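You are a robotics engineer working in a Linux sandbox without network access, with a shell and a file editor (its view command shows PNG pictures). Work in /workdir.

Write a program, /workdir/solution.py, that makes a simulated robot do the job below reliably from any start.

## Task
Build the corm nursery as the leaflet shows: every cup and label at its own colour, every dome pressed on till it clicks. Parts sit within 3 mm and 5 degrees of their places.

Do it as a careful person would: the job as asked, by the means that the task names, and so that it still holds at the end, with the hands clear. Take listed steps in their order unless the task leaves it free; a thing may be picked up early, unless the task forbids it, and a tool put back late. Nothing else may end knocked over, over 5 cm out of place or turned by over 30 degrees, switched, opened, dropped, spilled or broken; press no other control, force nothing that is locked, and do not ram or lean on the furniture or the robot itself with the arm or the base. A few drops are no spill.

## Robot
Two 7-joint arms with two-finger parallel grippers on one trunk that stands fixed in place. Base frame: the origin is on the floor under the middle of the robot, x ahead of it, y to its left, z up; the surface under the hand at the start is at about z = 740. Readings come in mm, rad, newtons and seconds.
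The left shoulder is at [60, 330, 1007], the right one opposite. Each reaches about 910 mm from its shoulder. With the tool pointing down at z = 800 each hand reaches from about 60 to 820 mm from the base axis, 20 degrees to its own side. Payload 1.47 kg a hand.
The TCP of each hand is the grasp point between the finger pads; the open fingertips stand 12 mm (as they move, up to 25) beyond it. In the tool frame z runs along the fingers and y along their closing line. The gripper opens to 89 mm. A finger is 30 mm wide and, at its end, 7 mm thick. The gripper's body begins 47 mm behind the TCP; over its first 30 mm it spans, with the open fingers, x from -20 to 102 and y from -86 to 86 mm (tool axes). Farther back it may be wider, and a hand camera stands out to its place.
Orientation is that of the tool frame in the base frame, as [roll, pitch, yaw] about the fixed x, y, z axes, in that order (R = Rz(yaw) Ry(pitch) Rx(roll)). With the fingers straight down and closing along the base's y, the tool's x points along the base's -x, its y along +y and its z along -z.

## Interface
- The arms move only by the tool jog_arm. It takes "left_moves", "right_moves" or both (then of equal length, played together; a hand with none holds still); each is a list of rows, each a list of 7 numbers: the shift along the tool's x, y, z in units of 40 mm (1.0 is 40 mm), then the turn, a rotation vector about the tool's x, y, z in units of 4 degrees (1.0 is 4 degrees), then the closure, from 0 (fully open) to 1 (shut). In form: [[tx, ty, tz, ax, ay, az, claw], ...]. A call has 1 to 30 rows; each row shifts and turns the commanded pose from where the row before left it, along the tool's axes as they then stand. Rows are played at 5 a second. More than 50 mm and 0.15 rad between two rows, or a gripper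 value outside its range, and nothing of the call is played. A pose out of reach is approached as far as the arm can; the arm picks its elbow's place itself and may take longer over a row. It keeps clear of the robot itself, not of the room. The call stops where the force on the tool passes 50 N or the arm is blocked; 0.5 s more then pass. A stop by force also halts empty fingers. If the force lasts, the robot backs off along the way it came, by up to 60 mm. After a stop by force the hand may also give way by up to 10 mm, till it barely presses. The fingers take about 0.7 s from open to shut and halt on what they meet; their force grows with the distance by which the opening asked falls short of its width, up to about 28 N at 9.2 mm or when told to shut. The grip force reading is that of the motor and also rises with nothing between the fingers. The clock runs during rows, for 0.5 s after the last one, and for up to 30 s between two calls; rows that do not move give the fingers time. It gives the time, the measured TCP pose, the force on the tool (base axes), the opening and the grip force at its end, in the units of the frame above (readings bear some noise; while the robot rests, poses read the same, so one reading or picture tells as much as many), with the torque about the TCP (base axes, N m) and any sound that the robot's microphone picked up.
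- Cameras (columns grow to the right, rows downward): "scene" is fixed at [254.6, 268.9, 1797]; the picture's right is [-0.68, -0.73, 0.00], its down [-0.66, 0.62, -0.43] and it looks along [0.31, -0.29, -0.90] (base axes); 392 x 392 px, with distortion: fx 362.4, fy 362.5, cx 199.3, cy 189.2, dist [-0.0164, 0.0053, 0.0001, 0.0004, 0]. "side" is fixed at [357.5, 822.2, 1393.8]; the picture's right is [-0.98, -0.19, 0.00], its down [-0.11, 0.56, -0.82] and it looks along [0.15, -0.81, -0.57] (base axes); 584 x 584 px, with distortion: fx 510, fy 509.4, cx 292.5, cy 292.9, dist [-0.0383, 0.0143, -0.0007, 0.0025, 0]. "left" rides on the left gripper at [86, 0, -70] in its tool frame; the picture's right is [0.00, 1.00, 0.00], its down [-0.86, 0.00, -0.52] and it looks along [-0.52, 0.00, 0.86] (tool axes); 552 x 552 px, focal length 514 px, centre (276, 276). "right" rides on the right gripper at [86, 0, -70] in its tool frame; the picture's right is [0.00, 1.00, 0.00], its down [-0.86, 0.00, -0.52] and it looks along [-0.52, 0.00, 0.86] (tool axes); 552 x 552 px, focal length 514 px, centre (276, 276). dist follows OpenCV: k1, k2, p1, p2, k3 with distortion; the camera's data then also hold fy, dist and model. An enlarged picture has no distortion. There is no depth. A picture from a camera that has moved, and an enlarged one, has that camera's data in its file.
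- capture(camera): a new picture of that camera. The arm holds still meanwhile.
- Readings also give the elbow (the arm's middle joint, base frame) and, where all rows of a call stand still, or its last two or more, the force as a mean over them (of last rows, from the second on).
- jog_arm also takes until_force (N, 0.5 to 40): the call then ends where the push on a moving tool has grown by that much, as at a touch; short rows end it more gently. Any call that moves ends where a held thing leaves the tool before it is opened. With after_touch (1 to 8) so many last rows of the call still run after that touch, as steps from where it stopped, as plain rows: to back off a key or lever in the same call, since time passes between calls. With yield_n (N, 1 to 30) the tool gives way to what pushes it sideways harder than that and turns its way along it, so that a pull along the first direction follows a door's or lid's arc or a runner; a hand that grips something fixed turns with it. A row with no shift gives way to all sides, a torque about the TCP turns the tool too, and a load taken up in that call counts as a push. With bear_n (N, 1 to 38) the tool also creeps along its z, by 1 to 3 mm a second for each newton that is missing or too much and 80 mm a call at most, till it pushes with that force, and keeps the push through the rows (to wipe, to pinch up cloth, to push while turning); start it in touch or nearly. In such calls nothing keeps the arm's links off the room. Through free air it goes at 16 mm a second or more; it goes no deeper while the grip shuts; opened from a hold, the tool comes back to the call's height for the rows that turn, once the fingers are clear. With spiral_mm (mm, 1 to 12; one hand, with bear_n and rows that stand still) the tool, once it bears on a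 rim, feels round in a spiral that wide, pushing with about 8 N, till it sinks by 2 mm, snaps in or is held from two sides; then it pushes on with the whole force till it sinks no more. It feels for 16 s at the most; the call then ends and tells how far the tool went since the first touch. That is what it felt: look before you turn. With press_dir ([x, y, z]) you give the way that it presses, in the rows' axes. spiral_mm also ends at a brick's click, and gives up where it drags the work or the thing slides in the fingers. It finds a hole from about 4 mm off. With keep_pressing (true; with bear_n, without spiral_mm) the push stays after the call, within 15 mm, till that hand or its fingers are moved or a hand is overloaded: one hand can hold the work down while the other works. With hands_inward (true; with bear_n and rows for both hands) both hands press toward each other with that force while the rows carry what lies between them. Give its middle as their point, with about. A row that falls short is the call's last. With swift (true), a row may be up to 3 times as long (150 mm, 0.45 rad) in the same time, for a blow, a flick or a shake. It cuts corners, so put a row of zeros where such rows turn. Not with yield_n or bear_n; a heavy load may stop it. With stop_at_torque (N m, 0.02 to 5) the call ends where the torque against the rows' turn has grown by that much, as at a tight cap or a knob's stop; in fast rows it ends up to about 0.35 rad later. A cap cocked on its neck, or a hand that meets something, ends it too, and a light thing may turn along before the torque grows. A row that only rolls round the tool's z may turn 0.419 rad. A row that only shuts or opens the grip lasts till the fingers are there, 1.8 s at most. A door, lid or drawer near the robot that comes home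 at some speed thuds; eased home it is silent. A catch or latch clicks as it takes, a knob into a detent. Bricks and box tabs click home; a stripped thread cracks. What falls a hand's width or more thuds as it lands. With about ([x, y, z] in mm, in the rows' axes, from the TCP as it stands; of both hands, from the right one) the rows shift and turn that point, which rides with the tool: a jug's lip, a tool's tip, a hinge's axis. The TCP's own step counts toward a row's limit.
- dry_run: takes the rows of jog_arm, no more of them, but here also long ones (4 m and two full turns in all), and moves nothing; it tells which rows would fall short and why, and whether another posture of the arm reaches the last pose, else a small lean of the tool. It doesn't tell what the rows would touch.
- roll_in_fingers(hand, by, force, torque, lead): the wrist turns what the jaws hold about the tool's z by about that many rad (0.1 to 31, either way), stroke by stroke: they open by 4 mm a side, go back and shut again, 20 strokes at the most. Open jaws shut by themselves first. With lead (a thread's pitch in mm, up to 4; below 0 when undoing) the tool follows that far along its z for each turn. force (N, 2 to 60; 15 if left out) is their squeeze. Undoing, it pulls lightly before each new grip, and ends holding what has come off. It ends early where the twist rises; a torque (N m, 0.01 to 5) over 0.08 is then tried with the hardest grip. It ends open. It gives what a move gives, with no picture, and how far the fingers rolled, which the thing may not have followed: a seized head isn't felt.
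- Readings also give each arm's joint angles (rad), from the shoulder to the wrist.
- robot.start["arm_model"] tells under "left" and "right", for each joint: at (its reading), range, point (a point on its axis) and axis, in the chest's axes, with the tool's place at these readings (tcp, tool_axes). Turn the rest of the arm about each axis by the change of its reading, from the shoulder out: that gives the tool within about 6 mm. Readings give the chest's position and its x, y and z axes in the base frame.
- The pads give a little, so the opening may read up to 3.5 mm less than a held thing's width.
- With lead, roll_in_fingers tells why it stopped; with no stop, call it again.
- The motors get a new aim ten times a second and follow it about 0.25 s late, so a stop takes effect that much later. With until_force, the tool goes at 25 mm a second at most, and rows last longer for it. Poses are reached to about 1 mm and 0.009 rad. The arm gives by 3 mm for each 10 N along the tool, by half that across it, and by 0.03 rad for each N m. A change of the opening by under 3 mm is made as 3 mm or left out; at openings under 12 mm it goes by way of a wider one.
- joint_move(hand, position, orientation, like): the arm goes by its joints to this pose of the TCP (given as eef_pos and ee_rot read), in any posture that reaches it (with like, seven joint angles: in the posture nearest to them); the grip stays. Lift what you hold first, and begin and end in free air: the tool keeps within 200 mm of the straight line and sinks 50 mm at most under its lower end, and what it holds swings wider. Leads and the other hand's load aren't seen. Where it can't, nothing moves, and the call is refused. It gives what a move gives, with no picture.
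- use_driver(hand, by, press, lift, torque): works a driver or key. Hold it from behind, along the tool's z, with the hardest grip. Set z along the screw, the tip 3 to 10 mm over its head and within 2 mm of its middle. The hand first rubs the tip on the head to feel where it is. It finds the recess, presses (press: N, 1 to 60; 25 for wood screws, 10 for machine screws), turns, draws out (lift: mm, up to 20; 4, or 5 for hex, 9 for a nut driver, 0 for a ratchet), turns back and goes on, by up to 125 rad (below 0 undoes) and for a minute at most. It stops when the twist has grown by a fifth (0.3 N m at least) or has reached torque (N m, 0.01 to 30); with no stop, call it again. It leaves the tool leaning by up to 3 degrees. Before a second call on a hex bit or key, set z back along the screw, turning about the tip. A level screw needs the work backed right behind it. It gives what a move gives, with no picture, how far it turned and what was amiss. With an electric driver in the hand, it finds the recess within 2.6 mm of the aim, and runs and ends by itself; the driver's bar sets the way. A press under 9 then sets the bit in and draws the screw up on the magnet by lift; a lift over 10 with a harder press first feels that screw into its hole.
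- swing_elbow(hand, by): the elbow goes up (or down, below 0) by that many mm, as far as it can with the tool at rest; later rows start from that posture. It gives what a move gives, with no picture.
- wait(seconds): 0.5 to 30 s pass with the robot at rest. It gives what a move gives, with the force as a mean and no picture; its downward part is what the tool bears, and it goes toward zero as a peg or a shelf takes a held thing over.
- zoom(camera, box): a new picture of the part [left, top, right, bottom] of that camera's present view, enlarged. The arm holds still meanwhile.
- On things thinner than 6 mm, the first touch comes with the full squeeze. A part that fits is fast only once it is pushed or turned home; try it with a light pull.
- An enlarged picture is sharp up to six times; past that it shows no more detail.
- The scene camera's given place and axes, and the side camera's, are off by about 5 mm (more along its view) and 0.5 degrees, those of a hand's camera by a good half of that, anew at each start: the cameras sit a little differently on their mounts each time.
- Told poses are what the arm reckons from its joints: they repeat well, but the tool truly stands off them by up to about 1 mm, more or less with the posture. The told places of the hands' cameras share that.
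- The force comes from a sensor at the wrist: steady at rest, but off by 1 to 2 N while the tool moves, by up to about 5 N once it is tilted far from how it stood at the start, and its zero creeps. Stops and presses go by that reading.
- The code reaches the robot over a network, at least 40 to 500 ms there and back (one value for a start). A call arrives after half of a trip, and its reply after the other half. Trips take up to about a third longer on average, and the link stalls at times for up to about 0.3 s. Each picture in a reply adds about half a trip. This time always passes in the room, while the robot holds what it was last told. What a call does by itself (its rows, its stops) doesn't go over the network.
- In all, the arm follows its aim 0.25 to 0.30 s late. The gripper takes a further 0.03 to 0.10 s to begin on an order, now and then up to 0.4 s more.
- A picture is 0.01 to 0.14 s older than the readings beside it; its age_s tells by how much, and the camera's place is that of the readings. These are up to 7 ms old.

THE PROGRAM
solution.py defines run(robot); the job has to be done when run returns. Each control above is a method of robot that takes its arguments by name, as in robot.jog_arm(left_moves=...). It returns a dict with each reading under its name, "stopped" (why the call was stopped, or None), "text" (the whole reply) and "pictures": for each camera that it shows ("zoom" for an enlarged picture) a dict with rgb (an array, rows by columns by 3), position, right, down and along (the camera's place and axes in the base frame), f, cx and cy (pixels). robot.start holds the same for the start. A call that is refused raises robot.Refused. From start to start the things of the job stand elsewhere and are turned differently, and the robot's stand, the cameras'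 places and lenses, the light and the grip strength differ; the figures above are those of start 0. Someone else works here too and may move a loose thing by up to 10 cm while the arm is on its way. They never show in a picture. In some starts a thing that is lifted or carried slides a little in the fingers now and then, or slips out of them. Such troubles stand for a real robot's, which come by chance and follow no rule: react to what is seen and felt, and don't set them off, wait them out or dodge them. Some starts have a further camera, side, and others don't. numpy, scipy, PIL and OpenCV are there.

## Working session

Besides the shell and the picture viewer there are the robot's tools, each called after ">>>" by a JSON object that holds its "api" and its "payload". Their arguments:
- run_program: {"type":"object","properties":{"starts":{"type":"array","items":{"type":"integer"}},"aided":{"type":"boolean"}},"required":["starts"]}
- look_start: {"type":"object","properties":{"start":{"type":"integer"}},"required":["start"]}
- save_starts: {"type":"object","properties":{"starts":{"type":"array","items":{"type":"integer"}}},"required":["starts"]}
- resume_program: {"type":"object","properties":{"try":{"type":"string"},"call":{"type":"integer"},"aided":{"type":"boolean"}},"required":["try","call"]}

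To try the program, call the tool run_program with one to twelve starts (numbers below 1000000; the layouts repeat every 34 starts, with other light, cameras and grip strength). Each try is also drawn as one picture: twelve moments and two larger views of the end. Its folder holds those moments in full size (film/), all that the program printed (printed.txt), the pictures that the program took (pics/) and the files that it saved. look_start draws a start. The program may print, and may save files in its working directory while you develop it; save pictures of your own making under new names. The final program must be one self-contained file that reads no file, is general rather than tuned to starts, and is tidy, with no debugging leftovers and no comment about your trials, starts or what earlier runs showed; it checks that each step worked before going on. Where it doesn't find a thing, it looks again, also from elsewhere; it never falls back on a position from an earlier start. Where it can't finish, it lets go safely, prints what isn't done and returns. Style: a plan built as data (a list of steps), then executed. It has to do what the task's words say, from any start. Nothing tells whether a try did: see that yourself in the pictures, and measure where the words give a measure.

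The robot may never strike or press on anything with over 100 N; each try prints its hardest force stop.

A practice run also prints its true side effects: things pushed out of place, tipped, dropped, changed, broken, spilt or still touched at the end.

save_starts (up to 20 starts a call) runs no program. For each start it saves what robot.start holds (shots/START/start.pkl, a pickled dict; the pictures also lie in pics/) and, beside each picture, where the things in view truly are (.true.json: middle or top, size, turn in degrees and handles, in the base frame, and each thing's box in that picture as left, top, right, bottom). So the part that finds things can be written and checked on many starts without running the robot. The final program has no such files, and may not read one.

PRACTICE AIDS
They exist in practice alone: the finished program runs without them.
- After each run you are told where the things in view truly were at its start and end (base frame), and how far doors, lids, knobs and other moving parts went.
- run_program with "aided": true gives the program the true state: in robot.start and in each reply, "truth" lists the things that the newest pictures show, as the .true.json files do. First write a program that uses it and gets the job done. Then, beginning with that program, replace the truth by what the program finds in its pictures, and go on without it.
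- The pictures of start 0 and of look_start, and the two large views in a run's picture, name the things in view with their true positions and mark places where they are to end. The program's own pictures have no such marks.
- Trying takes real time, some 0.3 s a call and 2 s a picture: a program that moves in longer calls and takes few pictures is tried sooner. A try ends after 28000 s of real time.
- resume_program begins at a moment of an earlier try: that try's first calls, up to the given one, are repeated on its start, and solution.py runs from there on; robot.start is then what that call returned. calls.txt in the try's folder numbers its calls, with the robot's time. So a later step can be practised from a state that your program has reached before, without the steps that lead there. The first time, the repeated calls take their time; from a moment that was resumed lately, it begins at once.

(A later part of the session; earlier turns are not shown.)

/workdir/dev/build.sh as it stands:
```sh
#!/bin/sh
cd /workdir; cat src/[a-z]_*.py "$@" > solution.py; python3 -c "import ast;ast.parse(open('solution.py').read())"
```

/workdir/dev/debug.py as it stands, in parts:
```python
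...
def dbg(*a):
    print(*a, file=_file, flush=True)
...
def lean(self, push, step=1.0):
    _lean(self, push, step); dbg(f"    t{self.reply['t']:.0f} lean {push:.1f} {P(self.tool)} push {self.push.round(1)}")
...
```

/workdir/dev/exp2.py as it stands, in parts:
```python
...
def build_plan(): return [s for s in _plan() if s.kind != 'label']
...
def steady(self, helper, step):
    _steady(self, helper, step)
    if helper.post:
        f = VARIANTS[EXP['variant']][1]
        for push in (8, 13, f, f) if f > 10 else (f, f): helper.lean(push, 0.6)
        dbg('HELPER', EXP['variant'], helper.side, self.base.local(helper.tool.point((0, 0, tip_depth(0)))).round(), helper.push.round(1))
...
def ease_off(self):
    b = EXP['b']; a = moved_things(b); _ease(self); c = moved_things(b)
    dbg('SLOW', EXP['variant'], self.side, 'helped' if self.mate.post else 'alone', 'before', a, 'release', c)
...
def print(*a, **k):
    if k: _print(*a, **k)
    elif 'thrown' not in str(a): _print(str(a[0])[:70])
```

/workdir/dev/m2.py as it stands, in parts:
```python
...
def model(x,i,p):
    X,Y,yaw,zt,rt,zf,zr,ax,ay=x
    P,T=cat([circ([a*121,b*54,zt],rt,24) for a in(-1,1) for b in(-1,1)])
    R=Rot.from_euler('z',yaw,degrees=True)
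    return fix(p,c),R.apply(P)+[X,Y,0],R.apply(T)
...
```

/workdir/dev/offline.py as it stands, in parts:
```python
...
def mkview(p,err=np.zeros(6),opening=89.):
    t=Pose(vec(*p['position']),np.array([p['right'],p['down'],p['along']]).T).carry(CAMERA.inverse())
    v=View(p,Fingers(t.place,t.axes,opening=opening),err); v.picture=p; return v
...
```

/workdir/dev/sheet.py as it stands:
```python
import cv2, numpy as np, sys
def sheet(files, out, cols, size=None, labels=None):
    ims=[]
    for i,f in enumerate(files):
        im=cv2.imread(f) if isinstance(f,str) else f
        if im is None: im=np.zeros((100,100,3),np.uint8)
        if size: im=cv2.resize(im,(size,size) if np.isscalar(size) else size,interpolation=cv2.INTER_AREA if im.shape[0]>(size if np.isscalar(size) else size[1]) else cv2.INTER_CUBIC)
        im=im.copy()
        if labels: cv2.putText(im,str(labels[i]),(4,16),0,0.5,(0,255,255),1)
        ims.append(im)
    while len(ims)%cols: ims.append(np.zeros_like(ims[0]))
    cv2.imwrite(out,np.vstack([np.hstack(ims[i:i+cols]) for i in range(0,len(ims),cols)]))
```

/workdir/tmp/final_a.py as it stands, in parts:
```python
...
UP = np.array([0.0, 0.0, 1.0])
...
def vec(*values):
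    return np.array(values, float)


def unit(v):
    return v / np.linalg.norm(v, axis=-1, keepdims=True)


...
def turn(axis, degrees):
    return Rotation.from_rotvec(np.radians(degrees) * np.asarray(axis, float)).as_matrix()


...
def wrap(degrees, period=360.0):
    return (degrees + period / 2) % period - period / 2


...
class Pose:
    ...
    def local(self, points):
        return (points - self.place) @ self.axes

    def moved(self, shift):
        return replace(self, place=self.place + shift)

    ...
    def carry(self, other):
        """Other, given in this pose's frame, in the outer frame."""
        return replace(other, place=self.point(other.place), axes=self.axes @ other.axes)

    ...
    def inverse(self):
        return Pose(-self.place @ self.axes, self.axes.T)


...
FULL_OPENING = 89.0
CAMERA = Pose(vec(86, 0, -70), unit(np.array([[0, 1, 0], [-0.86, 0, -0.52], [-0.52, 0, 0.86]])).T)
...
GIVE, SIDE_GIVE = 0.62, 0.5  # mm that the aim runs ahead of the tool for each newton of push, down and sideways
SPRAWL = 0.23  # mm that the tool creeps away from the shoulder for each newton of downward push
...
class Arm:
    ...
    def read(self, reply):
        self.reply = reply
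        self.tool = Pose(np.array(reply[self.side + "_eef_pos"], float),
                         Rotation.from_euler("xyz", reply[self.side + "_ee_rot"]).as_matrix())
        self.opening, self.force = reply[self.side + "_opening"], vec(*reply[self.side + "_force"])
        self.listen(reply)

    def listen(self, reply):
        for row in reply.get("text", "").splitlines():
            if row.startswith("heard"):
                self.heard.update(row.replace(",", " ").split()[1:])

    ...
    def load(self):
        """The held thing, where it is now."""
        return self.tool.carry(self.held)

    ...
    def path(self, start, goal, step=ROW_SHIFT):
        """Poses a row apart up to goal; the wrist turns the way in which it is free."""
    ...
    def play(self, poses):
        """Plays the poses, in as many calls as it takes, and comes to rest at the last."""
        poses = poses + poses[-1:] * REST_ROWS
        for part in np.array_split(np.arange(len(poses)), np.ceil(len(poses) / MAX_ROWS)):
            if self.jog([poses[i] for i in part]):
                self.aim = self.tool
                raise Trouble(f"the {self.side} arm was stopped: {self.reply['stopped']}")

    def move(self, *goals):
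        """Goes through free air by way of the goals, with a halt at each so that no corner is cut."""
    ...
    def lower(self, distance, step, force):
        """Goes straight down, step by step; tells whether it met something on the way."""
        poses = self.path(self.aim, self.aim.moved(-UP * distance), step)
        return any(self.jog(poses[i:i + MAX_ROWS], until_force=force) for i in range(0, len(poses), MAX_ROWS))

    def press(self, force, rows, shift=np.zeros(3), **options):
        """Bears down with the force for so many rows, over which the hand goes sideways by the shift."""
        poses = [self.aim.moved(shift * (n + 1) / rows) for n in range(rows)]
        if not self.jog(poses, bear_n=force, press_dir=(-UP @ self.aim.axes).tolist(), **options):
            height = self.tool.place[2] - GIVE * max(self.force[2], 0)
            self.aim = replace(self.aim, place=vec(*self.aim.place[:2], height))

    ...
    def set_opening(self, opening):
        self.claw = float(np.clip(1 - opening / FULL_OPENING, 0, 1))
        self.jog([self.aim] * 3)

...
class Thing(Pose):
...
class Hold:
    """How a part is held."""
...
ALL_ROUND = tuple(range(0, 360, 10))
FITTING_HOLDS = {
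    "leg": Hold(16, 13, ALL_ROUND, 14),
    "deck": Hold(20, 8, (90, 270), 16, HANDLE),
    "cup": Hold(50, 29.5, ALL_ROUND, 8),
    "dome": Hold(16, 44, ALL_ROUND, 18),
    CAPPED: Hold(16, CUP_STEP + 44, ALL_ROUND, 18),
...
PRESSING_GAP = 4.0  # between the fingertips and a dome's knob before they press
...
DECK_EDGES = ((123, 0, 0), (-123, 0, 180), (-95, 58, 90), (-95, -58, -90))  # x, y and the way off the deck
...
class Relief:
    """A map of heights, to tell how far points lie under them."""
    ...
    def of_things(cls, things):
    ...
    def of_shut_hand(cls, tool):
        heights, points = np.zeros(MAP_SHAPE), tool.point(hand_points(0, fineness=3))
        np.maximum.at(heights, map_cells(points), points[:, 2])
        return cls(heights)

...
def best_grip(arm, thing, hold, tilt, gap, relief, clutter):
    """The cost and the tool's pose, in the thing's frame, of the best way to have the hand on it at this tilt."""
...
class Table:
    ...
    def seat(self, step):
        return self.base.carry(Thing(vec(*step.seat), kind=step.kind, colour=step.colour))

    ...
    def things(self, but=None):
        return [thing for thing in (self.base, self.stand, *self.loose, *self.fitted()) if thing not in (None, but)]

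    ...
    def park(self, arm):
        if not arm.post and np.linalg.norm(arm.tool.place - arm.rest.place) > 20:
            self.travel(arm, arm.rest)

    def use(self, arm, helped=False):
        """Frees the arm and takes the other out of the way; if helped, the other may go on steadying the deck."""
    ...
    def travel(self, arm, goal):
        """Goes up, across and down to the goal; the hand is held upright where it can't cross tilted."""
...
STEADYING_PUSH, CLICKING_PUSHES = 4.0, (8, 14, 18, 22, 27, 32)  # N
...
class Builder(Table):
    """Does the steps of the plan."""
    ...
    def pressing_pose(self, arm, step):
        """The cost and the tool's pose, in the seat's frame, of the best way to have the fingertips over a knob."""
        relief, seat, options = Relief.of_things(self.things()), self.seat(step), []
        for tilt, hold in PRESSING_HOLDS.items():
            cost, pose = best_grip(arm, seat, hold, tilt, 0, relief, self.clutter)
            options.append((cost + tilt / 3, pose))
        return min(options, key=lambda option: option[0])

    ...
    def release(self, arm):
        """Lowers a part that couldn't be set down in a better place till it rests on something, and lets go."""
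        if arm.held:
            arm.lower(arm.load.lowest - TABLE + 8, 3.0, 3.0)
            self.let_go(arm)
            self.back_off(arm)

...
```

```bash
cd /workdir; awk '$2>970 && $2<996' runs/048_start99/calls.txt; grep -n "^press_home" -A3 runs/048_start99/dbg.txt | cut -c1-150 | tail -5; awk '$2>745 && $2<762' runs/048_start99/calls.txt; python3 - <<'EOF'
import pickle
s=pickle.load(open('/workdir/shots/0/start.pkl','rb'))
print([k for k in s])
import json,glob
print(open(glob.glob('/workdir/shots/0/pics/*scene.true.json')[0]).read()[:700])
EOF
```

```text
478 970.1 s jog_arm
479 972.7 s jog_arm
480 975.1 s jog_arm
481 977.3 s jog_arm
482 979.6 s jog_arm
483 981.0 s jog_arm
484 986.8 s jog_arm
485 989.4 s jog_arm
486 992.0 s jog_arm
487 994.6 s jog_arm
--
529:press_home ['dome on purple cup 3 pressed till it clicks']
530-  look 76 right (502.1 28.6 917.7 yaw 5.1 lean 0.0) q[0.7 0.4 0.0 1.7 0.0 1.1 0.6]
531-    fit v76 deck (461.7 114.7 777.0 yaw -84.9 lean 0.0) d [-0.7 -0.1 -0. ] r [-0.  -0.   0.1] m 0.93
532-    fit v76 dome (506.9 28.6 795.0 yaw -84.9 lean 0.1) d [0.4 0.3 1. ] r [-0.1 -0.1 -0. ] m 0.75
378 746.5 s jog_arm
379 748.4 s joint_move
380 751.2 s jog_arm
381 753.9 s jog_arm
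382 756.5 s jog_arm
383 758.5 s jog_arm
384 761.0 s joint_move
['stopped', 'text', 't', 'left_eef_pos', 'left_ee_rot', 'left_force', 'left_torque', 'left_opening', 'left_finger_force', 'left_joint angles', 'left_elbow', 'right_eef_pos', 'right_ee_rot', 'right_force', 'right_torque', 'right_opening', 'right_finger_force', 'right_joint angles', 'right_elbow', 'chest position', 'chest axes', 'pictures', 'arm_model']
{"time_s": 0.0, "things": [{"name": "nursery base", "centre": [390.0, -61.0, 750.0], "size": [284.0, 150.0, 20.0], "yaw": -3.0, "tilt": 0, "foot_top_z": [740.0, 760.0], "box": [220, 194, 300, 294]}, {"name": "deck leg", "centre": [612.0, -316.0, 760.0], "size": [16.0, 16.0, 40.0], "yaw": 52.0, "tilt": 0, "foot_top_z": [740.0, 780.0], "box": [251, 141, 257, 150]}, {"name": "deck leg", "centre": [356.0, -342.0, 760.0], "size": [16.0, 16.0, 40.0], "yaw": -97.0, "tilt": 0, "foot_top_z": [740.0, 780.0], "box": [314, 187, 322, 195]}, {"name": "deck leg", "centre": [817.0, -291.0, 760.0], "size": [16.0, 16.0, 40.0], "yaw": -166.0, "tilt": 0, "foot_top_z": [740.0, 780.0], "box": [205, 109, 209, 118]
```

```bash
cd /workdir; python3 - <<'EOF'
import pickle
s=pickle.load(open('/workdir/shots/0/start.pkl','rb'))
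open('/workdir/dev/model.py','w').write('MODEL = %r\n'%s['arm_model'])
EOF
cat > dev/exp3.py <<'EOF'
# ---- experiment from a resumed moment: press / release cycles on clicked domes
EXP = dict(last=None)
def moved_things(b):
    r = b.arms[0].robot.capture(camera='scene'); b.arms[0].listen(r)
    now = [(t['name'], np.array(t['centre'], float), t['yaw']) for t in r['truth'] if 'corm' in t['name']]
    last, EXP['last'], out = EXP['last'], now, []
    for name, c, yaw in now if last else ():
        old = min((o for o in last if o[0] == name), key=lambda o: np.linalg.norm(o[1] - c), default=None)
        if old is None: continue
        if np.linalg.norm(c - old[1]) > 2.5 or abs(wrap(yaw - old[2])) > 1.5:
            out.append((name[:1], b.base.local(c).round().astype(int).tolist(), round(wrap(yaw - old[2]))))
    return out
def quick(arm):
    outward = unit((arm.tool.place - arm.shoulder) * (1, 1, 0))
    first = arm.aim.moved(arm.push[2] * (GIVE * UP + SPRAWL * outward) + SIDE_GIVE * arm.push * (1, 1, 0))
    arm.play([first.moved(UP * 2), first.moved(UP * 22)] + [first.moved(UP * 22)] * 2)
def thrown(c): return any(abs(m[1][2] - 49) > 3 for m in c)
def setup(robot):
    robot.start.setdefault('arm_model', MODEL)
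    b = Builder(robot, build_plan())
    b.done = [s for s in b.plan if s.kind != 'label']; b.clicked = {s.seat for s in b.done if s.action == 'press_home'}
    b.base = Thing(vec(461.7, 114.7, 740), turn(UP, -84.9), 'base')
    for arm in b.arms:
        arm.claw = 1.0; arm.idle_force = vec(0, 0, 0)
        if arm.tool.place[2] < 820: arm.post = Relief.of_shut_hand(arm.tool)
    moved_things(b)
    return b, [s for s in b.plan if s.action == 'press_home']
def cycle(b, arm, s, release, tag):
    pose = b.pressing_pose(arm, s)[1]
    if pose is None: return False
    pose = b.seat(s).carry(pose)
    b.travel(arm, pose.moved(UP * 2))
    arm.lower(PRESSING_GAP + 10, 1.0, 3.0)
    for push in (10, 19): arm.lean(push)
    release(arm)
    c = moved_things(b)
    dbg('CYCLE', tag, s.seat[:2], 'helper', arm.reply[arm.mate.side + '_force'], 'moved', c)
    print(tag, arm.reply[arm.mate.side + '_force'][2], len(c), end='; ')
    return thrown(c)
def repost(b, helper, presses, edges, force):
    global DECK_EDGES, STEADYING_PUSH
    b.use(None); DECK_EDGES, STEADYING_PUSH = edges, force
    b.done = [s for s in b.done if s not in presses]
    b.steady(helper, presses[0])
EOF
cat > dev/exp3a.py <<'EOF'
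def _run(robot):
    b, presses = setup(robot)
    left, right = b.arms
    left.press(25, 15, keep_pressing=True)
    for n in range(18):
        if cycle(b, right, presses[n % 6], quick, 'edge25'): return
EOF
dev/build.sh dev/debug.py dev/model.py dev/exp3.py dev/exp3a.py
```

```text
(no output)
```

>>> {"api": "resume_program", "payload": {"try": "048_start99", "call": 483, "aided": true}}

```text
start 99: the program ran to its end; ended at 1008 s after 14 calls; force stops 0; side effects: cn deck is still touched; cn dome2 is still touched; picture: runs/051_start99/film.png
truly, at the start (base frame, mm): nursery base middle [461.0, 113.0, 750.0], turned 95.0 degrees; deck leg middle [738.0, -69.0, 760.0], turned -120.0 degrees; deck leg middle [520.0, -174.0, 760.0], turned 89.0 degrees; deck leg middle [785.0, -210.0, 760.0], turned 154.0 degrees; deck leg middle [557.0, -207.0, 760.0], turned 0.0 degrees; cup deck middle [722.0, 100.0, 754.0], turned -90.0 degrees; white corm cup middle [599.0, 186.0, 776.0], turned 102.0 degrees; white corm cup middle [625.0, 385.0, 776.0], turned 149.0 degrees; white corm cup middle [697.0, 304.0, 776.0], turned 174.0 degrees; white name label middle [430.0, 468.0, 787.0], turned -67.0 degrees; purple corm cup middle [387.0, 317.0, 776.0], turned 156.0 degrees; purple corm cup middle [623.0, 305.0, 776.0], turned -101.0 degrees; purple corm cup middle [749.0, 382.0, 776.0], turned 72.0 degrees; purple name label middle [485.0, 491.0, 787.0], turned -67.0 degrees; clear dome middle [497.0, -112.0, 767.0], turned 98.0 degrees; clear dome middle [621.0, -95.0, 767.0], turned 57.0 degrees
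truly, at the end (base frame, mm): nursery base middle [461.0, 114.0, 750.0], turned 95.0 degrees; deck leg middle [418.0, -11.0, 766.0], turned -106.0 degrees; deck leg middle [397.0, 230.0, 766.0], turned 153.0 degrees; deck leg middle [525.0, -2.0, 766.0], turned 148.0 degrees; deck leg middle [505.0, 239.0, 766.0], turned 35.0 degrees; cup deck middle [462.0, 114.0, 791.0], turned -85.0 degrees; white corm cup middle [435.0, 22.0, 791.0], turned 151.0 degrees; white corm cup middle [383.0, 75.0, 801.0], turned 75.0 degrees; white corm cup middle [421.0, 160.0, 789.0], turned 112.0 degrees; white name label middle [430.0, 468.0, 787.0], turned -67.0 degrees; purple corm cup middle [505.0, 26.0, 789.0], turned 120.0 degrees; purple corm cup middle [499.0, 97.0, 789.0], turned -139.0 degrees; purple corm cup middle [493.0, 166.0, 789.0], turned 128.0 degrees; purple name label middle [485.0, 491.0, 787.0], turned -67.0 degrees; clear dome middle [499.0, 97.0, 821.0], turned 103.0 degrees; clear dome middle [493.0, 166.0, 821.0], turned 62.0 degrees
edge25 25.0 0; edge25 24.5 2;
```

```bash
cd /workdir; cat > dev/exp3a.py <<'EOF'
def _run(robot):
    b, presses = setup(robot)
    left, right = b.arms
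    b.park(right)
    at = left.tool
    left.ease_off()
    for n in range(14):
        left.move(at.moved(UP * 5))
        left.lower(14, 1.0, 3.0)
        for push in (10, 19): left.lean(push)
        f = left.push[2]
        quick(left)
        c = moved_things(b); dbg('CYCLE', n, c); print(round(f), len(c), end='; ')
        if thrown(c): return
EOF
dev/build.sh dev/debug.py dev/model.py dev/exp3.py dev/exp3a.py
```

```text
(no output)
```

>>> {"api": "resume_program", "payload": {"try": "048_start99", "call": 483, "aided": true}}

```text
start 99: the program ran to its end; ended at 1128 s after 91 calls; force stops 0; side effects: none; picture: runs/052_start99/film.png
truly, at the start (base frame, mm): nursery base middle [461.0, 113.0, 750.0], turned 95.0 degrees; deck leg middle [738.0, -69.0, 760.0], turned -120.0 degrees; deck leg middle [520.0, -174.0, 760.0], turned 89.0 degrees; deck leg middle [785.0, -210.0, 760.0], turned 154.0 degrees; deck leg middle [557.0, -207.0, 760.0], turned 0.0 degrees; cup deck middle [722.0, 100.0, 754.0], turned -90.0 degrees; white corm cup middle [599.0, 186.0, 776.0], turned 102.0 degrees; white corm cup middle [625.0, 385.0, 776.0], turned 149.0 degrees; white corm cup middle [697.0, 304.0, 776.0], turned 174.0 degrees; white name label middle [430.0, 468.0, 787.0], turned -67.0 degrees; purple corm cup middle [387.0, 317.0, 776.0], turned 156.0 degrees; purple corm cup middle [623.0, 305.0, 776.0], turned -101.0 degrees; purple corm cup middle [749.0, 382.0, 776.0], turned 72.0 degrees; purple name label middle [485.0, 491.0, 787.0], turned -67.0 degrees; clear dome middle [497.0, -112.0, 767.0], turned 98.0 degrees; clear dome middle [621.0, -95.0, 767.0], turned 57.0 degrees
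truly, at the end (base frame, mm): nursery base middle [461.0, 114.0, 750.0], turned 95.0 degrees; deck leg middle [418.0, -11.0, 766.0], turned -106.0 degrees; deck leg middle [396.0, 230.0, 766.0], turned 154.0 degrees; deck leg middle [525.0, -2.0, 766.0], turned 148.0 degrees; deck leg middle [504.0, 239.0, 766.0], turned 36.0 degrees; cup deck middle [461.0, 114.0, 791.0], turned -85.0 degrees; white corm cup middle [432.0, 21.0, 789.0], turned 158.0 degrees; white corm cup middle [427.0, 91.0, 789.0], turned 158.0 degrees; white corm cup middle [421.0, 161.0, 789.0], turned 112.0 degrees; purple corm cup middle [504.0, 27.0, 789.0], turned 121.0 degrees; purple corm cup middle [498.0, 98.0, 789.0], turned -138.0 degrees; purple corm cup middle [492.0, 167.0, 789.0], turned 128.0 degrees; purple name label middle [485.0, 491.0, 787.0], turned -67.0 degrees; clear dome middle [498.0, 98.0, 822.0], turned 104.0 degrees; clear dome middle [492.0, 167.0, 822.0], turned 62.0 degrees; clear dome middle [427.0, 91.0, 822.0], turned -85.0 degrees
20 0; 26 0; 23 0; 25 0; 23 0; 22 0; 22 0; 23 0; 19 0; 23 0; 22 0; 23 0; 23 0; 19 0;
```

```bash
cd /workdir; cat > dev/exp3a.py <<'EOF'
def grip_cycle(b, arm, s, tag):
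    hold, seat = FITTING_HOLDS['dome'], b.seat(s)
    pose = best_grip(arm, seat, hold, 0, 18, Relief.of_things(b.things()), b.clutter)[1]
    if pose is None: return False
    pose = seat.carry(pose)
    arm.claw = 1 - 34 / FULL_OPENING
    b.travel(arm, pose.moved(UP * 0.5))
    arm.set_opening(0)
    op = arm.opening
    for push in (10, 19): arm.lean(push)
    f = arm.push.round(1)
    arm.lean(4); arm.lean(1.5)
    g = arm.push.round(1)
    arm.set_opening(34)
    arm.play([arm.aim.moved(UP * 20)])
    c = moved_things(b)
    dbg('CYCLE', tag, s.seat[:2], op, f, g, 'moved', c); print(len(c), end=' ')
    return thrown(c)
def _run(robot):
    b, presses = setup(robot)
    left, right = b.arms
    for n in range(30):
        if grip_cycle(b, right, presses[n % 6], 'grip'): return
EOF
dev/build.sh dev/debug.py dev/model.py dev/exp3.py dev/exp3a.py
```

```text
(no output)
```

>>> {"api": "resume_program", "payload": {"try": "048_start99", "call": 483, "aided": true}}

```text
start 99: the program ran to its end; ended at 1005 s after 13 calls; force stops 1, the hardest at 50 N; side effects: cn dome0 is still touched; cn dome3 is still touched; picture: runs/053_start99/film.png
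truly, at the start (base frame, mm): nursery base middle [461.0, 113.0, 750.0], turned 95.0 degrees; deck leg middle [738.0, -69.0, 760.0], turned -120.0 degrees; deck leg middle [520.0, -174.0, 760.0], turned 89.0 degrees; deck leg middle [785.0, -210.0, 760.0], turned 154.0 degrees; deck leg middle [557.0, -207.0, 760.0], turned 0.0 degrees; cup deck middle [722.0, 100.0, 754.0], turned -90.0 degrees; white corm cup middle [599.0, 186.0, 776.0], turned 102.0 degrees; white corm cup middle [625.0, 385.0, 776.0], turned 149.0 degrees; white corm cup middle [697.0, 304.0, 776.0], turned 174.0 degrees; white name label middle [430.0, 468.0, 787.0], turned -67.0 degrees; purple corm cup middle [387.0, 317.0, 776.0], turned 156.0 degrees; purple corm cup middle [623.0, 305.0, 776.0], turned -101.0 degrees; purple corm cup middle [749.0, 382.0, 776.0], turned 72.0 degrees; purple name label middle [485.0, 491.0, 787.0], turned -67.0 degrees; clear dome middle [497.0, -112.0, 767.0], turned 98.0 degrees; clear dome middle [621.0, -95.0, 767.0], turned 57.0 degrees
truly, at the end (base frame, mm): nursery base middle [461.0, 114.0, 750.0], turned 95.0 degrees; deck leg middle [418.0, -11.0, 766.0], turned -105.0 degrees; deck leg middle [397.0, 230.0, 766.0], turned 153.0 degrees; deck leg middle [526.0, -1.0, 766.0], turned 151.0 degrees; deck leg middle [504.0, 240.0, 766.0], turned 36.0 degrees; cup deck middle [461.0, 114.0, 791.0], turned -85.0 degrees; white corm cup middle [433.0, 21.0, 790.0], turned 151.0 degrees; white corm cup middle [428.0, 92.0, 789.0], turned 129.0 degrees; white corm cup middle [421.0, 161.0, 791.0], turned 106.0 degrees; purple corm cup middle [505.0, 28.0, 789.0], turned 121.0 degrees; purple corm cup middle [500.0, 99.0, 790.0], turned -141.0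 degrees; purple corm cup middle [493.0, 167.0, 789.0], turned 130.0 degrees; purple name label middle [485.0, 491.0, 787.0], turned -67.0 degrees; clear dome middle [501.0, 101.0, 823.0], turned 101.0 degrees; clear dome middle [493.0, 167.0, 821.0], turned 63.0 degrees; clear dome middle [428.0, 92.0, 821.0], turned -115.0 degrees
1 rm was stopped: {self.reply['stopped']}")
<run_path>.Trouble: the right arm was stopped: stopped in row 7 (right hand): the force on the tool passed its limit at 50 N (the readings are from after the stop); the commanded pose is now the measured one
```

```bash
cd /workdir; grep CYCLE runs/053_start99/dbg.txt | cut -c1-250
```

```text
CYCLE grip (90.0, -36.0) 15.9 [-2.1 -2.3 19.8] [-0.6  1.4  2.6] moved [('w', [92, -38, 50], -7)]
```

```bash
cd /workdir; cut -c1-200 runs/053_start99/dbg.txt | head -24; cut -c1-200 runs/051_start99/dbg.txt | head -30
```

```text
    t984 3r  (434.0 21.5 863.5 yaw 25.3 lean 0.1) off [ 0.1 -0.2  0. ] F [0.1, 0.6, 1.0] op 15.9 
    t987 9r  (434.1 21.6 863.4 yaw 25.4 lean 0.4) off [1.8 1.6 6.2] F [-0.6, 0.8, 10.3] op 15.9 
    t987 lean 10.0 (434.1 21.6 863.4 yaw 25.4 lean 0.4) push [-0.6  0.   9.2]
    t989 9r  (434.0 21.6 863.3 yaw 25.4 lean 0.8) off [ 3.7  3.1 12.2] F [-2.1, -1.5, 20.9] op 15.9 
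    t989 lean 19.0 (434.0 21.6 863.3 yaw 25.4 lean 0.8) push [-2.1 -2.3 19.8]
    t992 lean 4.0 (434.0 21.4 863.4 yaw 25.4 lean 0.5) push [1.2 1.5 3.9]
    t994 lean 1.5 (434.4 21.4 863.4 yaw 25.4 lean 0.2) push [-0.6  1.4  2.6]
    t996 3r  (434.3 20.2 862.8 yaw 25.4 lean 0.2) off [ 1.4 -0.7  0.4] F [-0.1, 0.6, 2.2] op 33.5 
    t997 3r  (435.0 20.3 882.1 yaw 25.4 lean 0.1) off [ 2.1 -0.6 -0.3] F [0.2, 0.6, 1.1] op 33.5 
CYCLE grip (90.0, -36.0) 15.9 [-2.1 -2.3 19.8] [-0.6  1.4  2.6] moved [('w', [92, -38, 50], -7)]
    t1003 3r  (506.8 27.8 863.0 yaw -44.9 lean 0.2) off [ 0.7 -0.3 -0.3] F [0.0, 0.6, 1.5] op 15.6 
    t1005 9r  (506.7 27.9 863.0 yaw -44.9 lean 0.2) off [2.1 1.2 5.6] F [0.1, 0.8, 1.5] op 15.6 ['stopped in row 7 (right hand): the force on the tool passed its limit at 50 N (the readings are from a
Traceback (most recent call last):
  File "solution.py", line 2135, in run
    try: _run(robot)
         ~~~~^^^^^^^
  File "solution.py", line 2207, in _run
    if grip_cycle(b, right, presses[n % 6], 'grip'): return
       ~~~~~~~~~~^^^^^^^^^^^^^^^^^^^^^^^^^^^^^^^^^^
  File "solution.py", line 2194, in grip_cycle
    for push in (10, 19): arm.lean(push)
                          ~~~~~~~~^^^^^^
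  File "solution.py", line 2124, in lean
    _lean(self, push, step); dbg(f"    t{self.reply['t']:.0f} lean {push:.1f} {P(self.tool)} push {self.push.round(1)}")
CYCLE edge25 (-50.0, -36.0) helper [-3.3, 2.7, 25.0] moved []
    t1001 14r unti3.0 (427.2 91.8 874.1 yaw 5.5 lean 0.2) off [-0.3  0.3  8.8] F [0.1, 1.0, 1.3] op 0.0 ['touch']
    t1003 9r  (427.5 91.4 874.0 yaw 5.5 lean 0.5) off [1.8 1.2 5.9] F [-1.2, 0.6, 9.5] op 0.0 
    t1003 lean 10.0 (427.5 91.4 874.0 yaw 5.5 lean 0.5) push [-1.5 -0.3  8.6]
    t1006 10r  (427.3 91.2 874.2 yaw 5.5 lean 1.0) off [ 4.   3.  12.5] F [-0.2, 0.7, 16.8] op 0.0 
    t1006 lean 19.0 (427.3 91.2 874.2 yaw 5.5 lean 1.0) push [-0.5 -0.2 15.9]
CYCLE edge25 (20.0, -36.0) helper [-2.4, 1.9, 24.5] moved [('w', [90, -35, 51], -6), ('w', [38, -88, 55], -85)]
peak MB 110.876 cpu 1.465408874
```

```bash
cd /workdir; cat > dev/exp3a.py <<'EOF'
def straddle(b, arm, s, release, tag, opening=23):
    hold, seat = Hold(opening, 42 + 3, ALL_ROUND, 0), b.seat(s)
    pose = best_grip(arm, seat, hold, 0, 0, Relief.of_things(b.things()), b.clutter)[1]
    if pose is None: return False
    pose = seat.carry(pose)
    arm.claw = 1 - opening / FULL_OPENING
    b.travel(arm, pose.moved(UP * 2))
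    arm.lower(14, 1.0, 3.0)
    z = arm.tool.place[2] - pose.place[2]
    for push in (10, 19): arm.lean(push)
    f = arm.push.round(1)
    release(arm)
    c = moved_things(b)
    dbg('CYCLE', tag, s.seat[:2], round(z, 1), arm.opening, f, 'moved', c); print(len(c), end=' ')
    return thrown(c)
def _run(robot):
    b, presses = setup(robot)
    left, right = b.arms
    for n in range(24):
        if straddle(b, right, presses[n % 6], quick, 'straddle'): return
EOF
dev/build.sh dev/debug.py dev/model.py dev/exp3.py dev/exp3a.py
```

```text
(no output)
```

>>> {"api": "resume_program", "payload": {"try": "048_start99", "call": 483, "aided": true}}

```text
start 99: the program ran to its end; ended at 1062 s after 42 calls; force stops 0; side effects: cn deck is still touched; picture: runs/054_start99/film.png
truly, at the start (base frame, mm): nursery base middle [461.0, 113.0, 750.0], turned 95.0 degrees; deck leg middle [738.0, -69.0, 760.0], turned -120.0 degrees; deck leg middle [520.0, -174.0, 760.0], turned 89.0 degrees; deck leg middle [785.0, -210.0, 760.0], turned 154.0 degrees; deck leg middle [557.0, -207.0, 760.0], turned 0.0 degrees; cup deck middle [722.0, 100.0, 754.0], turned -90.0 degrees; white corm cup middle [599.0, 186.0, 776.0], turned 102.0 degrees; white corm cup middle [625.0, 385.0, 776.0], turned 149.0 degrees; white corm cup middle [697.0, 304.0, 776.0], turned 174.0 degrees; white name label middle [430.0, 468.0, 787.0], turned -67.0 degrees; purple corm cup middle [387.0, 317.0, 776.0], turned 156.0 degrees; purple corm cup middle [623.0, 305.0, 776.0], turned -101.0 degrees; purple corm cup middle [749.0, 382.0, 776.0], turned 72.0 degrees; purple name label middle [485.0, 491.0, 787.0], turned -67.0 degrees; clear dome middle [497.0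, -112.0, 767.0], turned 98.0 degrees; clear dome middle [621.0, -95.0, 767.0], turned 57.0 degrees
truly, at the end (base frame, mm): nursery base middle [461.0, 114.0, 750.0], turned 95.0 degrees; deck leg middle [418.0, -11.0, 766.0], turned -106.0 degrees; deck leg middle [397.0, 230.0, 766.0], turned 154.0 degrees; deck leg middle [526.0, -2.0, 766.0], turned 149.0 degrees; deck leg middle [504.0, 239.0, 766.0], turned 36.0 degrees; cup deck middle [461.0, 113.0, 791.0], turned -85.0 degrees; white corm cup middle [433.0, 20.0, 789.0], turned 151.0 degrees; white corm cup middle [427.0, 91.0, 789.0], turned 159.0 degrees; white corm cup middle [421.0, 159.0, 789.0], turned 112.0 degrees; purple corm cup middle [505.0, 26.0, 789.0], turned 121.0 degrees; purple corm cup middle [498.0, 96.0, 789.0], turned -138.0 degrees; purple corm cup middle [492.0, 166.0, 789.0], turned 128.0 degrees; purple name label middle [485.0, 491.0, 787.0], turned -67.0 degrees; clear dome middle [498.0, 96.0, 821.0], turned 104.0 degrees; clear dome middle [492.0, 166.0, 821.0], turned 62.0 degrees; clear dome middle [427.0, 91.0, 821.0], turned -85.0 degrees
0 0 1 0 0 0 , line 260, in play
    raise Trouble(f"the {self.side} arm was stopped: {self.reply['stopped']}")
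<run_path>.Trouble: the right arm was stopped: stopped in row 4 (right hand): the held thing left the tool; the commanded pose is now the measured one
```

```bash
cd /workdir; grep CYCLE runs/054_start99/dbg.txt | cut -c1-250
```

```text
CYCLE straddle (-50.0, -36.0) -1.2 22.8 [-0.4 -0.3 16.4] moved []
CYCLE straddle (20.0, -36.0) -1.1 22.8 [ 0.9 -0.2 15.5] moved []
CYCLE straddle (90.0, -36.0) -1.1 22.8 [-1.2 -1.3 18.2] moved [('w', [92, -37, 49], -7)]
CYCLE straddle (-50.0, 36.0) -1.2 22.8 [ 0.4  0.  14.8] moved []
CYCLE straddle (20.0, 36.0) -1.0 22.8 [-0.6 -0.5 16.5] moved []
CYCLE straddle (90.0, 36.0) -1.2 22.8 [-0.4  0.  16.5] moved []
```

```bash
cd /workdir; cut -c1-220 runs/054_start99/dbg.txt | head -50
```

```text
    t985 14r unti3.0 (421.2 160.6 862.7 yaw 15.3 lean 0.1) off [-0.1 -0.4 10.8] F [0.0, 0.6, 1.7] op 22.8 ['touch']
    t987 9r  (421.1 160.5 862.5 yaw 15.3 lean 0.4) off [1.2 1.7 5.6] F [0.4, 1.1, 7.5] op 22.8 
    t987 lean 10.0 (421.1 160.5 862.5 yaw 15.3 lean 0.4) push [0.4 0.3 6.5]
    t990 11r  (421.1 160.1 862.2 yaw 15.3 lean 0.9) off [ 2.7  3.5 13. ] F [-0.4, 0.5, 17.4] op 23.6 
    t990 lean 19.0 (421.1 160.1 862.2 yaw 15.3 lean 0.9) push [-0.4 -0.3 16.4]
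CYCLE straddle (-50.0, -36.0) -1.2 22.8 [-0.4 -0.3 16.4] moved []
    t997 14r unti3.0 (428.7 91.7 862.8 yaw 5.4 lean 0.0) off [ 0.7  0.2 11. ] F [-0.1, 0.6, 1.7] op 22.8 ['touch']
    t999 8r  (428.6 91.7 862.6 yaw 5.4 lean 0.4) off [1.4 1.6 5.4] F [0.4, 0.0, 7.7] op 22.8 
    t999 lean 10.0 (428.6 91.7 862.6 yaw 5.4 lean 0.4) push [ 0.3 -0.7  7. ]
    t1002 11r  (428.4 91.2 862.3 yaw 5.4 lean 1.0) off [ 2.8  3.5 12.5] F [1.0, 0.5, 16.2] op 23.6 
    t1002 lean 19.0 (428.4 91.2 862.3 yaw 5.4 lean 1.0) push [ 0.9 -0.2 15.5]
CYCLE straddle (20.0, -36.0) -1.1 22.8 [ 0.9 -0.2 15.5] moved []
    t1008 14r unti3.0 (433.3 21.7 862.8 yaw 5.0 lean 0.1) off [-0.3 -0.2 10.9] F [0.1, 0.6, 1.7] op 22.8 ['touch']
    t1011 9r  (433.4 21.7 862.5 yaw 5.0 lean 0.4) off [1.6 1.5 5.4] F [0.0, 1.1, 8.4] op 22.8 
    t1011 lean 10.0 (433.4 21.7 862.5 yaw 5.0 lean 0.4) push [-0.1  0.5  7.5]
    t1013 10r  (433.1 21.6 862.2 yaw 5.0 lean 0.8) off [ 3.3  2.9 12.2] F [-1.1, -0.7, 19.1] op 23.6 
    t1013 lean 19.0 (433.1 21.6 862.2 yaw 5.0 lean 0.8) push [-1.2 -1.3 18.2]
CYCLE straddle (90.0, -36.0) -1.1 22.8 [-1.2 -1.3 18.2] moved [('w', [92, -37, 49], -7)]
    t1020 14r unti3.0 (493.4 167.5 862.7 yaw 5.0 lean 0.0) off [ 0.2  0.  11. ] F [0.0, 0.5, 2.0] op 22.8 ['touch']
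    t1023 8r  (492.9 167.2 862.5 yaw 5.0 lean 0.4) off [0.9 1.4 5.4] F [0.8, 0.8, 6.9] op 22.8 
    t1023 lean 10.0 (492.9 167.2 862.5 yaw 5.0 lean 0.4) push [0.7 0.1 5.9]
    t1026 11r  (492.8 166.3 862.1 yaw 5.0 lean 0.9) off [ 2.4  2.7 13.1] F [0.5, 0.7, 15.8] op 23.6 
    t1026 lean 19.0 (492.8 166.3 862.1 yaw 5.0 lean 0.9) push [ 0.4  0.  14.8]
CYCLE straddle (-50.0, 36.0) -1.2 22.8 [ 0.4  0.  14.8] moved []
    t1032 14r unti3.0 (499.0 98.4 862.9 yaw 5.0 lean 0.0) off [-0.2  0.3 10.9] F [-0.1, 0.7, 1.8] op 22.8 ['touch']
    t1035 8r  (498.8 98.3 862.7 yaw 5.0 lean 0.5) off [1.4 1.3 5.4] F [1.2, 1.0, 7.4] op 22.8 
    t1035 lean 10.0 (498.8 98.3 862.7 yaw 5.0 lean 0.5) push [1.1 0.3 6.6]
    t1037 11r  (498.7 97.9 862.4 yaw 5.0 lean 0.9) off [ 2.8  2.8 12.8] F [-0.5, 0.2, 17.3] op 23.6 
    t1037 lean 19.0 (498.7 97.9 862.4 yaw 5.0 lean 0.9) push [-0.6 -0.5 16.5]
CYCLE straddle (20.0, 36.0) -1.0 22.8 [-0.6 -0.5 16.5] moved []
    t1044 14r unti3.0 (505.8 28.0 862.7 yaw 5.0 lean 0.0) off [ 0.3 -0.1 11. ] F [0.3, 0.7, 1.6] op 22.8 ['touch']
    t1046 9r  (505.7 28.0 862.5 yaw 5.0 lean 0.5) off [1.4 1.4 5.4] F [1.3, 0.9, 7.5] op 22.8 
    t1046 lean 10.0 (505.7 28.0 862.5 yaw 5.0 lean 0.5) push [1.2 0.1 6.8]
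    t1049 10r  (505.6 27.7 862.2 yaw 5.0 lean 0.8) off [ 2.9  2.8 12.7] F [-0.3, 0.8, 17.2] op 23.6 
    t1049 lean 19.0 (505.6 27.7 862.2 yaw 5.0 lean 0.8) push [-0.4  0.  16.5]
CYCLE straddle (90.0, 36.0) -1.2 22.8 [-0.4  0.  16.5] moved []
    t1056 14r unti3.0 (420.6 161.1 862.7 yaw 15.3 lean 0.0) off [-0.6 -0.1 10.5] F [0.2, 0.8, 1.5] op 22.8 ['touch']
    t1059 9r  (420.8 160.7 862.5 yaw 15.3 lean 0.5) off [1.5 1.3 5.6] F [0.2, 1.3, 7.2] op 23.2 
    t1059 lean 10.0 (420.8 160.7 862.5 yaw 15.3 lean 0.5) push [-0.1  0.6  6.4]
    t1061 11r  (420.9 160.4 862.1 yaw 15.3 lean 0.9) off [ 3.4  3.  13. ] F [-0.4, 0.7, 17.3] op 24.0 
    t1061 lean 19.0 (420.9 160.4 862.1 yaw 15.3 lean 0.9) push [-0.7  0.  16.5]
    t1062 6r  (420.3 159.0 880.2 yaw 15.3 lean 0.0) off [ 0.9 -1.4 -1.2] F [0.5, 0.8, 0.6] op 22.8 ['stopped in row 4 (right hand): the held thing left the tool; the commanded pose is now the measured one'][0.8 0.5 0.2 1
Traceback (most recent call last):
  File "solution.py", line 2135, in run
    try: _run(robot)
         ~~~~^^^^^^^
  File "solution.py", line 2204, in _run
    if straddle(b, right, presses[n % 6], quick, 'straddle'): return
       ~~~~~~~~^^^^^^^^^^^^^^^^^^^^^^^^^^^^^^^^^^^^^^^^^^^^^
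  File "solution.py", line 2196, in straddle
```

```bash
cd /workdir; python3 - <<'EOF'
s=open('dev/exp3a.py').read()
s=s.replace("    release(arm)\n","    try: release(arm)\n    except Trouble: dbg('left the tool')\n").replace("range(24)","range(36)").replace("presses[n % 6]","presses[(n + 1) % 6]")
open('dev/exp3a.py','w').write(s)
EOF
dev/build.sh dev/debug.py dev/model.py dev/exp3.py dev/exp3a.py
```

```text
(no output)
```

>>> {"api": "resume_program", "payload": {"try": "048_start99", "call": 483, "aided": true}}

```text
start 99: the program ran to its end; ended at 1074 s after 49 calls; force stops 0; side effects: cn deck is still touched; cn cup white1 is still touched; picture: runs/055_start99/film.png
truly, at the start (base frame, mm): nursery base middle [461.0, 113.0, 750.0], turned 95.0 degrees; deck leg middle [738.0, -69.0, 760.0], turned -120.0 degrees; deck leg middle [520.0, -174.0, 760.0], turned 89.0 degrees; deck leg middle [785.0, -210.0, 760.0], turned 154.0 degrees; deck leg middle [557.0, -207.0, 760.0], turned 0.0 degrees; cup deck middle [722.0, 100.0, 754.0], turned -90.0 degrees; white corm cup middle [599.0, 186.0, 776.0], turned 102.0 degrees; white corm cup middle [625.0, 385.0, 776.0], turned 149.0 degrees; white corm cup middle [697.0, 304.0, 776.0], turned 174.0 degrees; white name label middle [430.0, 468.0, 787.0], turned -67.0 degrees; purple corm cup middle [387.0, 317.0, 776.0], turned 156.0 degrees; purple corm cup middle [623.0, 305.0, 776.0], turned -101.0 degrees; purple corm cup middle [749.0, 382.0, 776.0], turned 72.0 degrees; purple name label middle [485.0, 491.0, 787.0], turned -67.0 degrees; clear dome middle [497.0, -112.0, 767.0], turned 98.0 degrees; clear dome middle [621.0, -95.0, 767.0], turned 57.0 degrees
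truly, at the end (base frame, mm): nursery base middle [461.0, 114.0, 750.0], turned 95.0 degrees; deck leg middle [418.0, -11.0, 766.0], turned -104.0 degrees; deck leg middle [396.0, 230.0, 766.0], turned 153.0 degrees; deck leg middle [526.0, -1.0, 766.0], turned 149.0 degrees; deck leg middle [504.0, 240.0, 766.0], turned 35.0 degrees; cup deck middle [461.0, 114.0, 791.0], turned -85.0 degrees; white corm cup middle [432.0, 21.0, 789.0], turned 151.0 degrees; white corm cup middle [173.0, -70.0, 762.0], turned 45.0 degrees; white corm cup middle [421.0, 161.0, 789.0], turned 106.0 degrees; purple corm cup middle [504.0, 27.0, 789.0], turned 106.0 degrees; purple corm cup middle [498.0, 98.0, 789.0], turned -139.0 degrees; purple corm cup middle [492.0, 167.0, 789.0], turned 129.0 degrees; purple name label middle [485.0, 491.0, 787.0], turned -67.0 degrees; clear dome middle [498.0, 98.0, 821.0], turned 103.0 degrees; clear dome middle [492.0, 167.0, 821.0], turned 62.0 degrees; clear dome middle [192.0, -96.0, 767.0], turned -146.0 degrees
0 0 0 0 0 0 1 4
```

```bash
cd /workdir; grep CYCLE runs/055_start99/dbg.txt | grep -v "moved \[\]" | cut -c1-250; grep -c "left the tool$" runs/055_start99/dbg.txt
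```

```text
CYCLE straddle (20.0, -36.0) -1.1 22.8 [ 1.1  0.6 15.4] moved [('w', [22, -36, 51], -7)]
CYCLE straddle (90.0, -36.0) -0.6 22.8 [-0.1  0.  17.3] moved [('w', [91, -38, 49], -7), ('w', [158, -304, 22], -113), ('w', [-50, -36, 49], -6), ('p', [91, 34, 49], -14)]
1
```

```bash
cd /workdir; cat runs/049_start110/printed.txt; ls runs/049_start110/pics/*.png | awk -F/ '{print $4}' | tr '\n' ' ' | tail -c 1900; cat dev/pics.py; cat dev/offline.py
```

```text
white label in its socket: a dome was heard to come loose
no dome loose: a dome was heard to come loose
dome on purple cup 1: the dome had to be laid down another way round
dome on purple cup 1: the fingers didn't close on the dome
dome on purple cup 1: the fingers didn't close on the dome
dome on purple cup 1: the fingers didn't close on the dome
dome on purple cup 1: the fingers didn't close on the dome
dome on purple cup 1: the fingers didn't close on the dome
dome on purple cup 1: the dome had to be laid down another way round
dome on purple cup 1: the dome isn't where it was
Not done: dome on purple cup 1; no dome loose; purple label in its socket; look over the finished nursery
14_right.png 1421_left.png 1423_left.png 1425_left.png 1427_left.png 142_right.png 1435_right.png 1437_right.png 1439_right.png 1441_right.png 1443_right.png 1449_right.png 144_right.png 1466_right.png 150_right.png 161_right.png 169_left.png 171_left.png 173_left.png 175_left.png 178_left.png 183_left.png 193_left.png 195_left.png 201_left.png 211_left.png 220_right.png 225_right.png 235_right.png 244_left.png 249_left.png 259_left.png 261_left.png 267_left.png 276_left.png 278_left.png 284_left.png 294_left.png 296_left.png 301_left.png 311_left.png 318_right.png 324_right.png 334_right.png 336_right.png 342_right.png 351_right.png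 353_right.png 359_right.png 368_right.png 370_right.png 375_right.png 385_right.png 387_right.png 392_right.png 402_right.png 410_left.png 415_left.png 425_left.png 438_left.png 454_left.png 471_left.png 488_left.png 505_left.png 523_left.png 540_left.png 546_left.png 556_left.png 572_left.png 576_left.png 580_left.png 584_left.png 591_right.png 595_right.png 599_right.png 603_right.png 611_left.png 613_left.png 615_left.png 617_left.png 619_left.png 621_left.png 623_left.png 625_left.png 638_left.png 657_left.png 678_left.png 699_left.png 719_left.png 739_left.png 769_left.png 773_left.png 777_left.png 781_left.png 788_right.png 792_right.png 796_right.png 800_right.png 808_left.png 810_left.png 812_left.png 814_left.png 816_left.png 818_left.png 820_left.png 822_left.png 824_left.png 826_left.png 828_left.png 830_left.png 838_right.png 840_right.png 843_right.png 845_right.png 852_left.png 854_left.png 856_left.png 858_left.png 866_right.png 871_right.png 877_right.png 893_right.png 898_right.png 909_right.png 923_right.png 928_right.png 941_left.png 946_left.png 950_left.png 954_left.png 961_right.png 965_right.png 969_right.png 973_right.png 980_left.png 982_left.png 984_left.png 986_left.png 993_right.png 995_right.png 997_right.png import sys,glob,cv2,numpy as np,os,re
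sys.path.insert(0,'/workdir/dev')
from sheet import sheet
run,a,b=sys.argv[1],int(sys.argv[2]),int(sys.argv[3]); cols=int(sys.argv[4]); size=int(sys.argv[5]); out=sys.argv[6] if len(sys.argv)>6 else 'a'
d=glob.glob(f'/workdir/runs/{run}*')[-1]
T={int(l.split()[0]):l.split()[1] for l in open(d+'/calls.txt')}
ims=[]
for f in sorted(glob.glob(d+'/pics/*.png'),key=lambda f:int(os.path.basename(f).split('_')[0])):
    n=int(os.path.basename(f).split('_')[0])
    if a<=n<=b:
        im=cv2.imread(f)
        if im.mean()<90: im=np.clip(255*(im/255.)**0.75,0,255).astype(np.uint8)
        im=cv2.resize(im,(size,size),interpolation=cv2.INTER_AREA)
        cv2.putText(im,os.path.basename(f)[:-4][:6],(3,14),0,0.5,(0,255,255),1); ims.append(im)
print(len(ims)); sheet(ims,f'/workdir/tmp/{out}.png',cols)
import sys,glob,json,re,pickle,time
sys.path.insert(0,'/workdir/dev')
src=''.join(open(f).read() for f in sorted(glob.glob('/workdir/src/[a-z]_*.py')))
exec(compile(src,'sol','exec'))
from sheet import sheet
np.set_printoptions(precision=2,suppress=True,linewidth=200)
def load(png):
    p={k:(np.array(v) if isinstance(v,list) else v) for k,v in json.load(open(png[:-4]+'.json')).items()}
    p['rgb']=cv2.imread(png)[...,::-1].copy(); return p
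def mkview(p,err=np.zeros(6),opening=89.):
    t=Pose(vec(*p['position']),np.array([p['right'],p['down'],p['along']]).T).carry(CAMERA.inverse())
    v=View(p,Fingers(t.place,t.axes,opening=opening),err); v.picture=p; return v
def draw(im,view,thing,others=(),col=(0,255,255),s=1,text=None):
    l,n=view.outline(thing,others)
    for u,v in view.project(thing.point(l))*s:
        im[int(v),int(u)]=col
        if s>1: im[int(v)-1:int(v)+1,int(u)-1:int(u)+1]=col
    if text is not None:
        u,v=view.project(thing.place)*s; cv2.putText(im,text,(int(u)+10,int(v)-10),0,0.4,col,1)
def logview(e,err=None):
    v=View(e['picture'],Fingers(*e['tool'],opening=e['opening']),e.get('err',np.zeros(6)) if err is None else err); v.picture=e['picture']; return v
```

```bash
cd /workdir; cat > tmp/l110.py <<'EOF'
exec(open('/workdir/dev/offline.py').read())
import os
d='/workdir/runs/049_start110'
C={int(l.split()[0]):l.split()[1:] for l in open(d+'/calls.txt')}
fs=sorted(glob.glob(d+'/pics/*.png'),key=lambda f:int(os.path.basename(f).split('_')[0]))
ns=[int(os.path.basename(f).split('_')[0]) for f in fs]
for i,(n,f) in enumerate(zip(ns,fs)):
    if n<990: continue
    v=mkview(load(f)); t=Pose(vec(*v.picture['position']),np.array([v.picture['right'],v.picture['down'],v.picture['along']]).T).carry(CAMERA.inverse())
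    gap=(ns[i+1]-n) if i+1<len(ns) else 0
    if t.place[2]<900: print(n,os.path.basename(f),t.place.round(),'yaw',round(t.yaw),'lean',round(180-t.lean),'gap',gap)
EOF
python3 tmp/l110.py
```

```text
993 993_right.png [ 703. -180.  893.] yaw -61 lean 12 gap 2
995 995_right.png [ 667. -183.  889.] yaw 14 lean 30 gap 2
997 997_right.png [ 700. -169.  893.] yaw 89 lean 12 gap 3
1000 1000_right.png [ 733. -166.  889.] yaw 14 lean 0 gap 2
1002 1002_right.png [ 702. -181.  834.] yaw -84 lean 50 gap 11
1065 1065_right.png [ 705. -181.  892.] yaw -61 lean 12 gap 2
1067 1067_right.png [ 669. -183.  888.] yaw 14 lean 30 gap 2
1069 1069_right.png [ 703. -168.  893.] yaw 89 lean 12 gap 2
1071 1071_right.png [ 734. -166.  888.] yaw 14 lean 1 gap 2
1073 1073_right.png [ 703. -183.  833.] yaw 95 lean 70 gap 10
1136 1136_right.png [ 703. -180.  892.] yaw -62 lean 12 gap 2
1138 1138_right.png [ 667. -183.  888.] yaw 13 lean 30 gap 2
1140 1140_right.png [ 701. -168.  892.] yaw 88 lean 12 gap 2
1142 1142_right.png [ 733. -166.  888.] yaw 14 lean 0 gap 3
1145 1145_right.png [ 701. -179.  833.] yaw -84 lean 50 gap 11
1208 1208_right.png [ 704. -178.  892.] yaw -61 lean 12 gap 2
1210 1210_right.png [ 667. -181.  888.] yaw 14 lean 30 gap 3
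1213 1213_right.png [ 701. -166.  893.] yaw 89 lean 12 gap 2
1215 1215_right.png [ 733. -164.  888.] yaw 14 lean 1 gap 2
1217 1217_right.png [ 702. -181.  833.] yaw 96 lean 70 gap 10
1280 1280_right.png [ 704. -180.  892.] yaw -61 lean 12 gap 2
1282 1282_right.png [ 667. -183.  888.] yaw 14 lean 30 gap 2
1284 1284_right.png [ 701. -168.  892.] yaw 89 lean 12 gap 2
1286 1286_right.png [ 733. -166.  888.] yaw 14 lean 0 gap 9
1295 1295_left.png [ 700. -154.  834.] yaw -83 lean 39 gap 10
1358 1358_right.png [ 704. -178.  892.] yaw -61 lean 12 gap 2
1360 1360_right.png [ 667. -182.  889.] yaw 13 lean 30 gap 2
1362 1362_right.png [ 701. -168.  892.] yaw 88 lean 12 gap 2
1364 1364_right.png [ 732. -166.  888.] yaw 14 lean 0 gap 2
1366 1366_right.png [ 701. -172.  833.] yaw -76 lean 8 gap 5
1371 1371_right.png [ 686. -152.  808.] yaw -57 lean 7 gap 11
1435 1435_right.png [ 686. -158.  892.] yaw -59 lean 12 gap 2
1437 1437_right.png [ 649. -162.  888.] yaw 16 lean 30 gap 2
1439 1439_right.png [ 682. -146.  892.] yaw 91 lean 12 gap 2
1441 1441_right.png [ 714. -143.  888.] yaw 16 lean 0 gap 2
1443 1443_right.png [ 679. -157.  852.] yaw -63 lean 48 gap 6
1449 1449_right.png [ 669. -240.  793.] yaw -3 lean 65 gap 17
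1466 1466_right.png [ 679. -242.  856.] yaw 5 lean 1 gap 0
```

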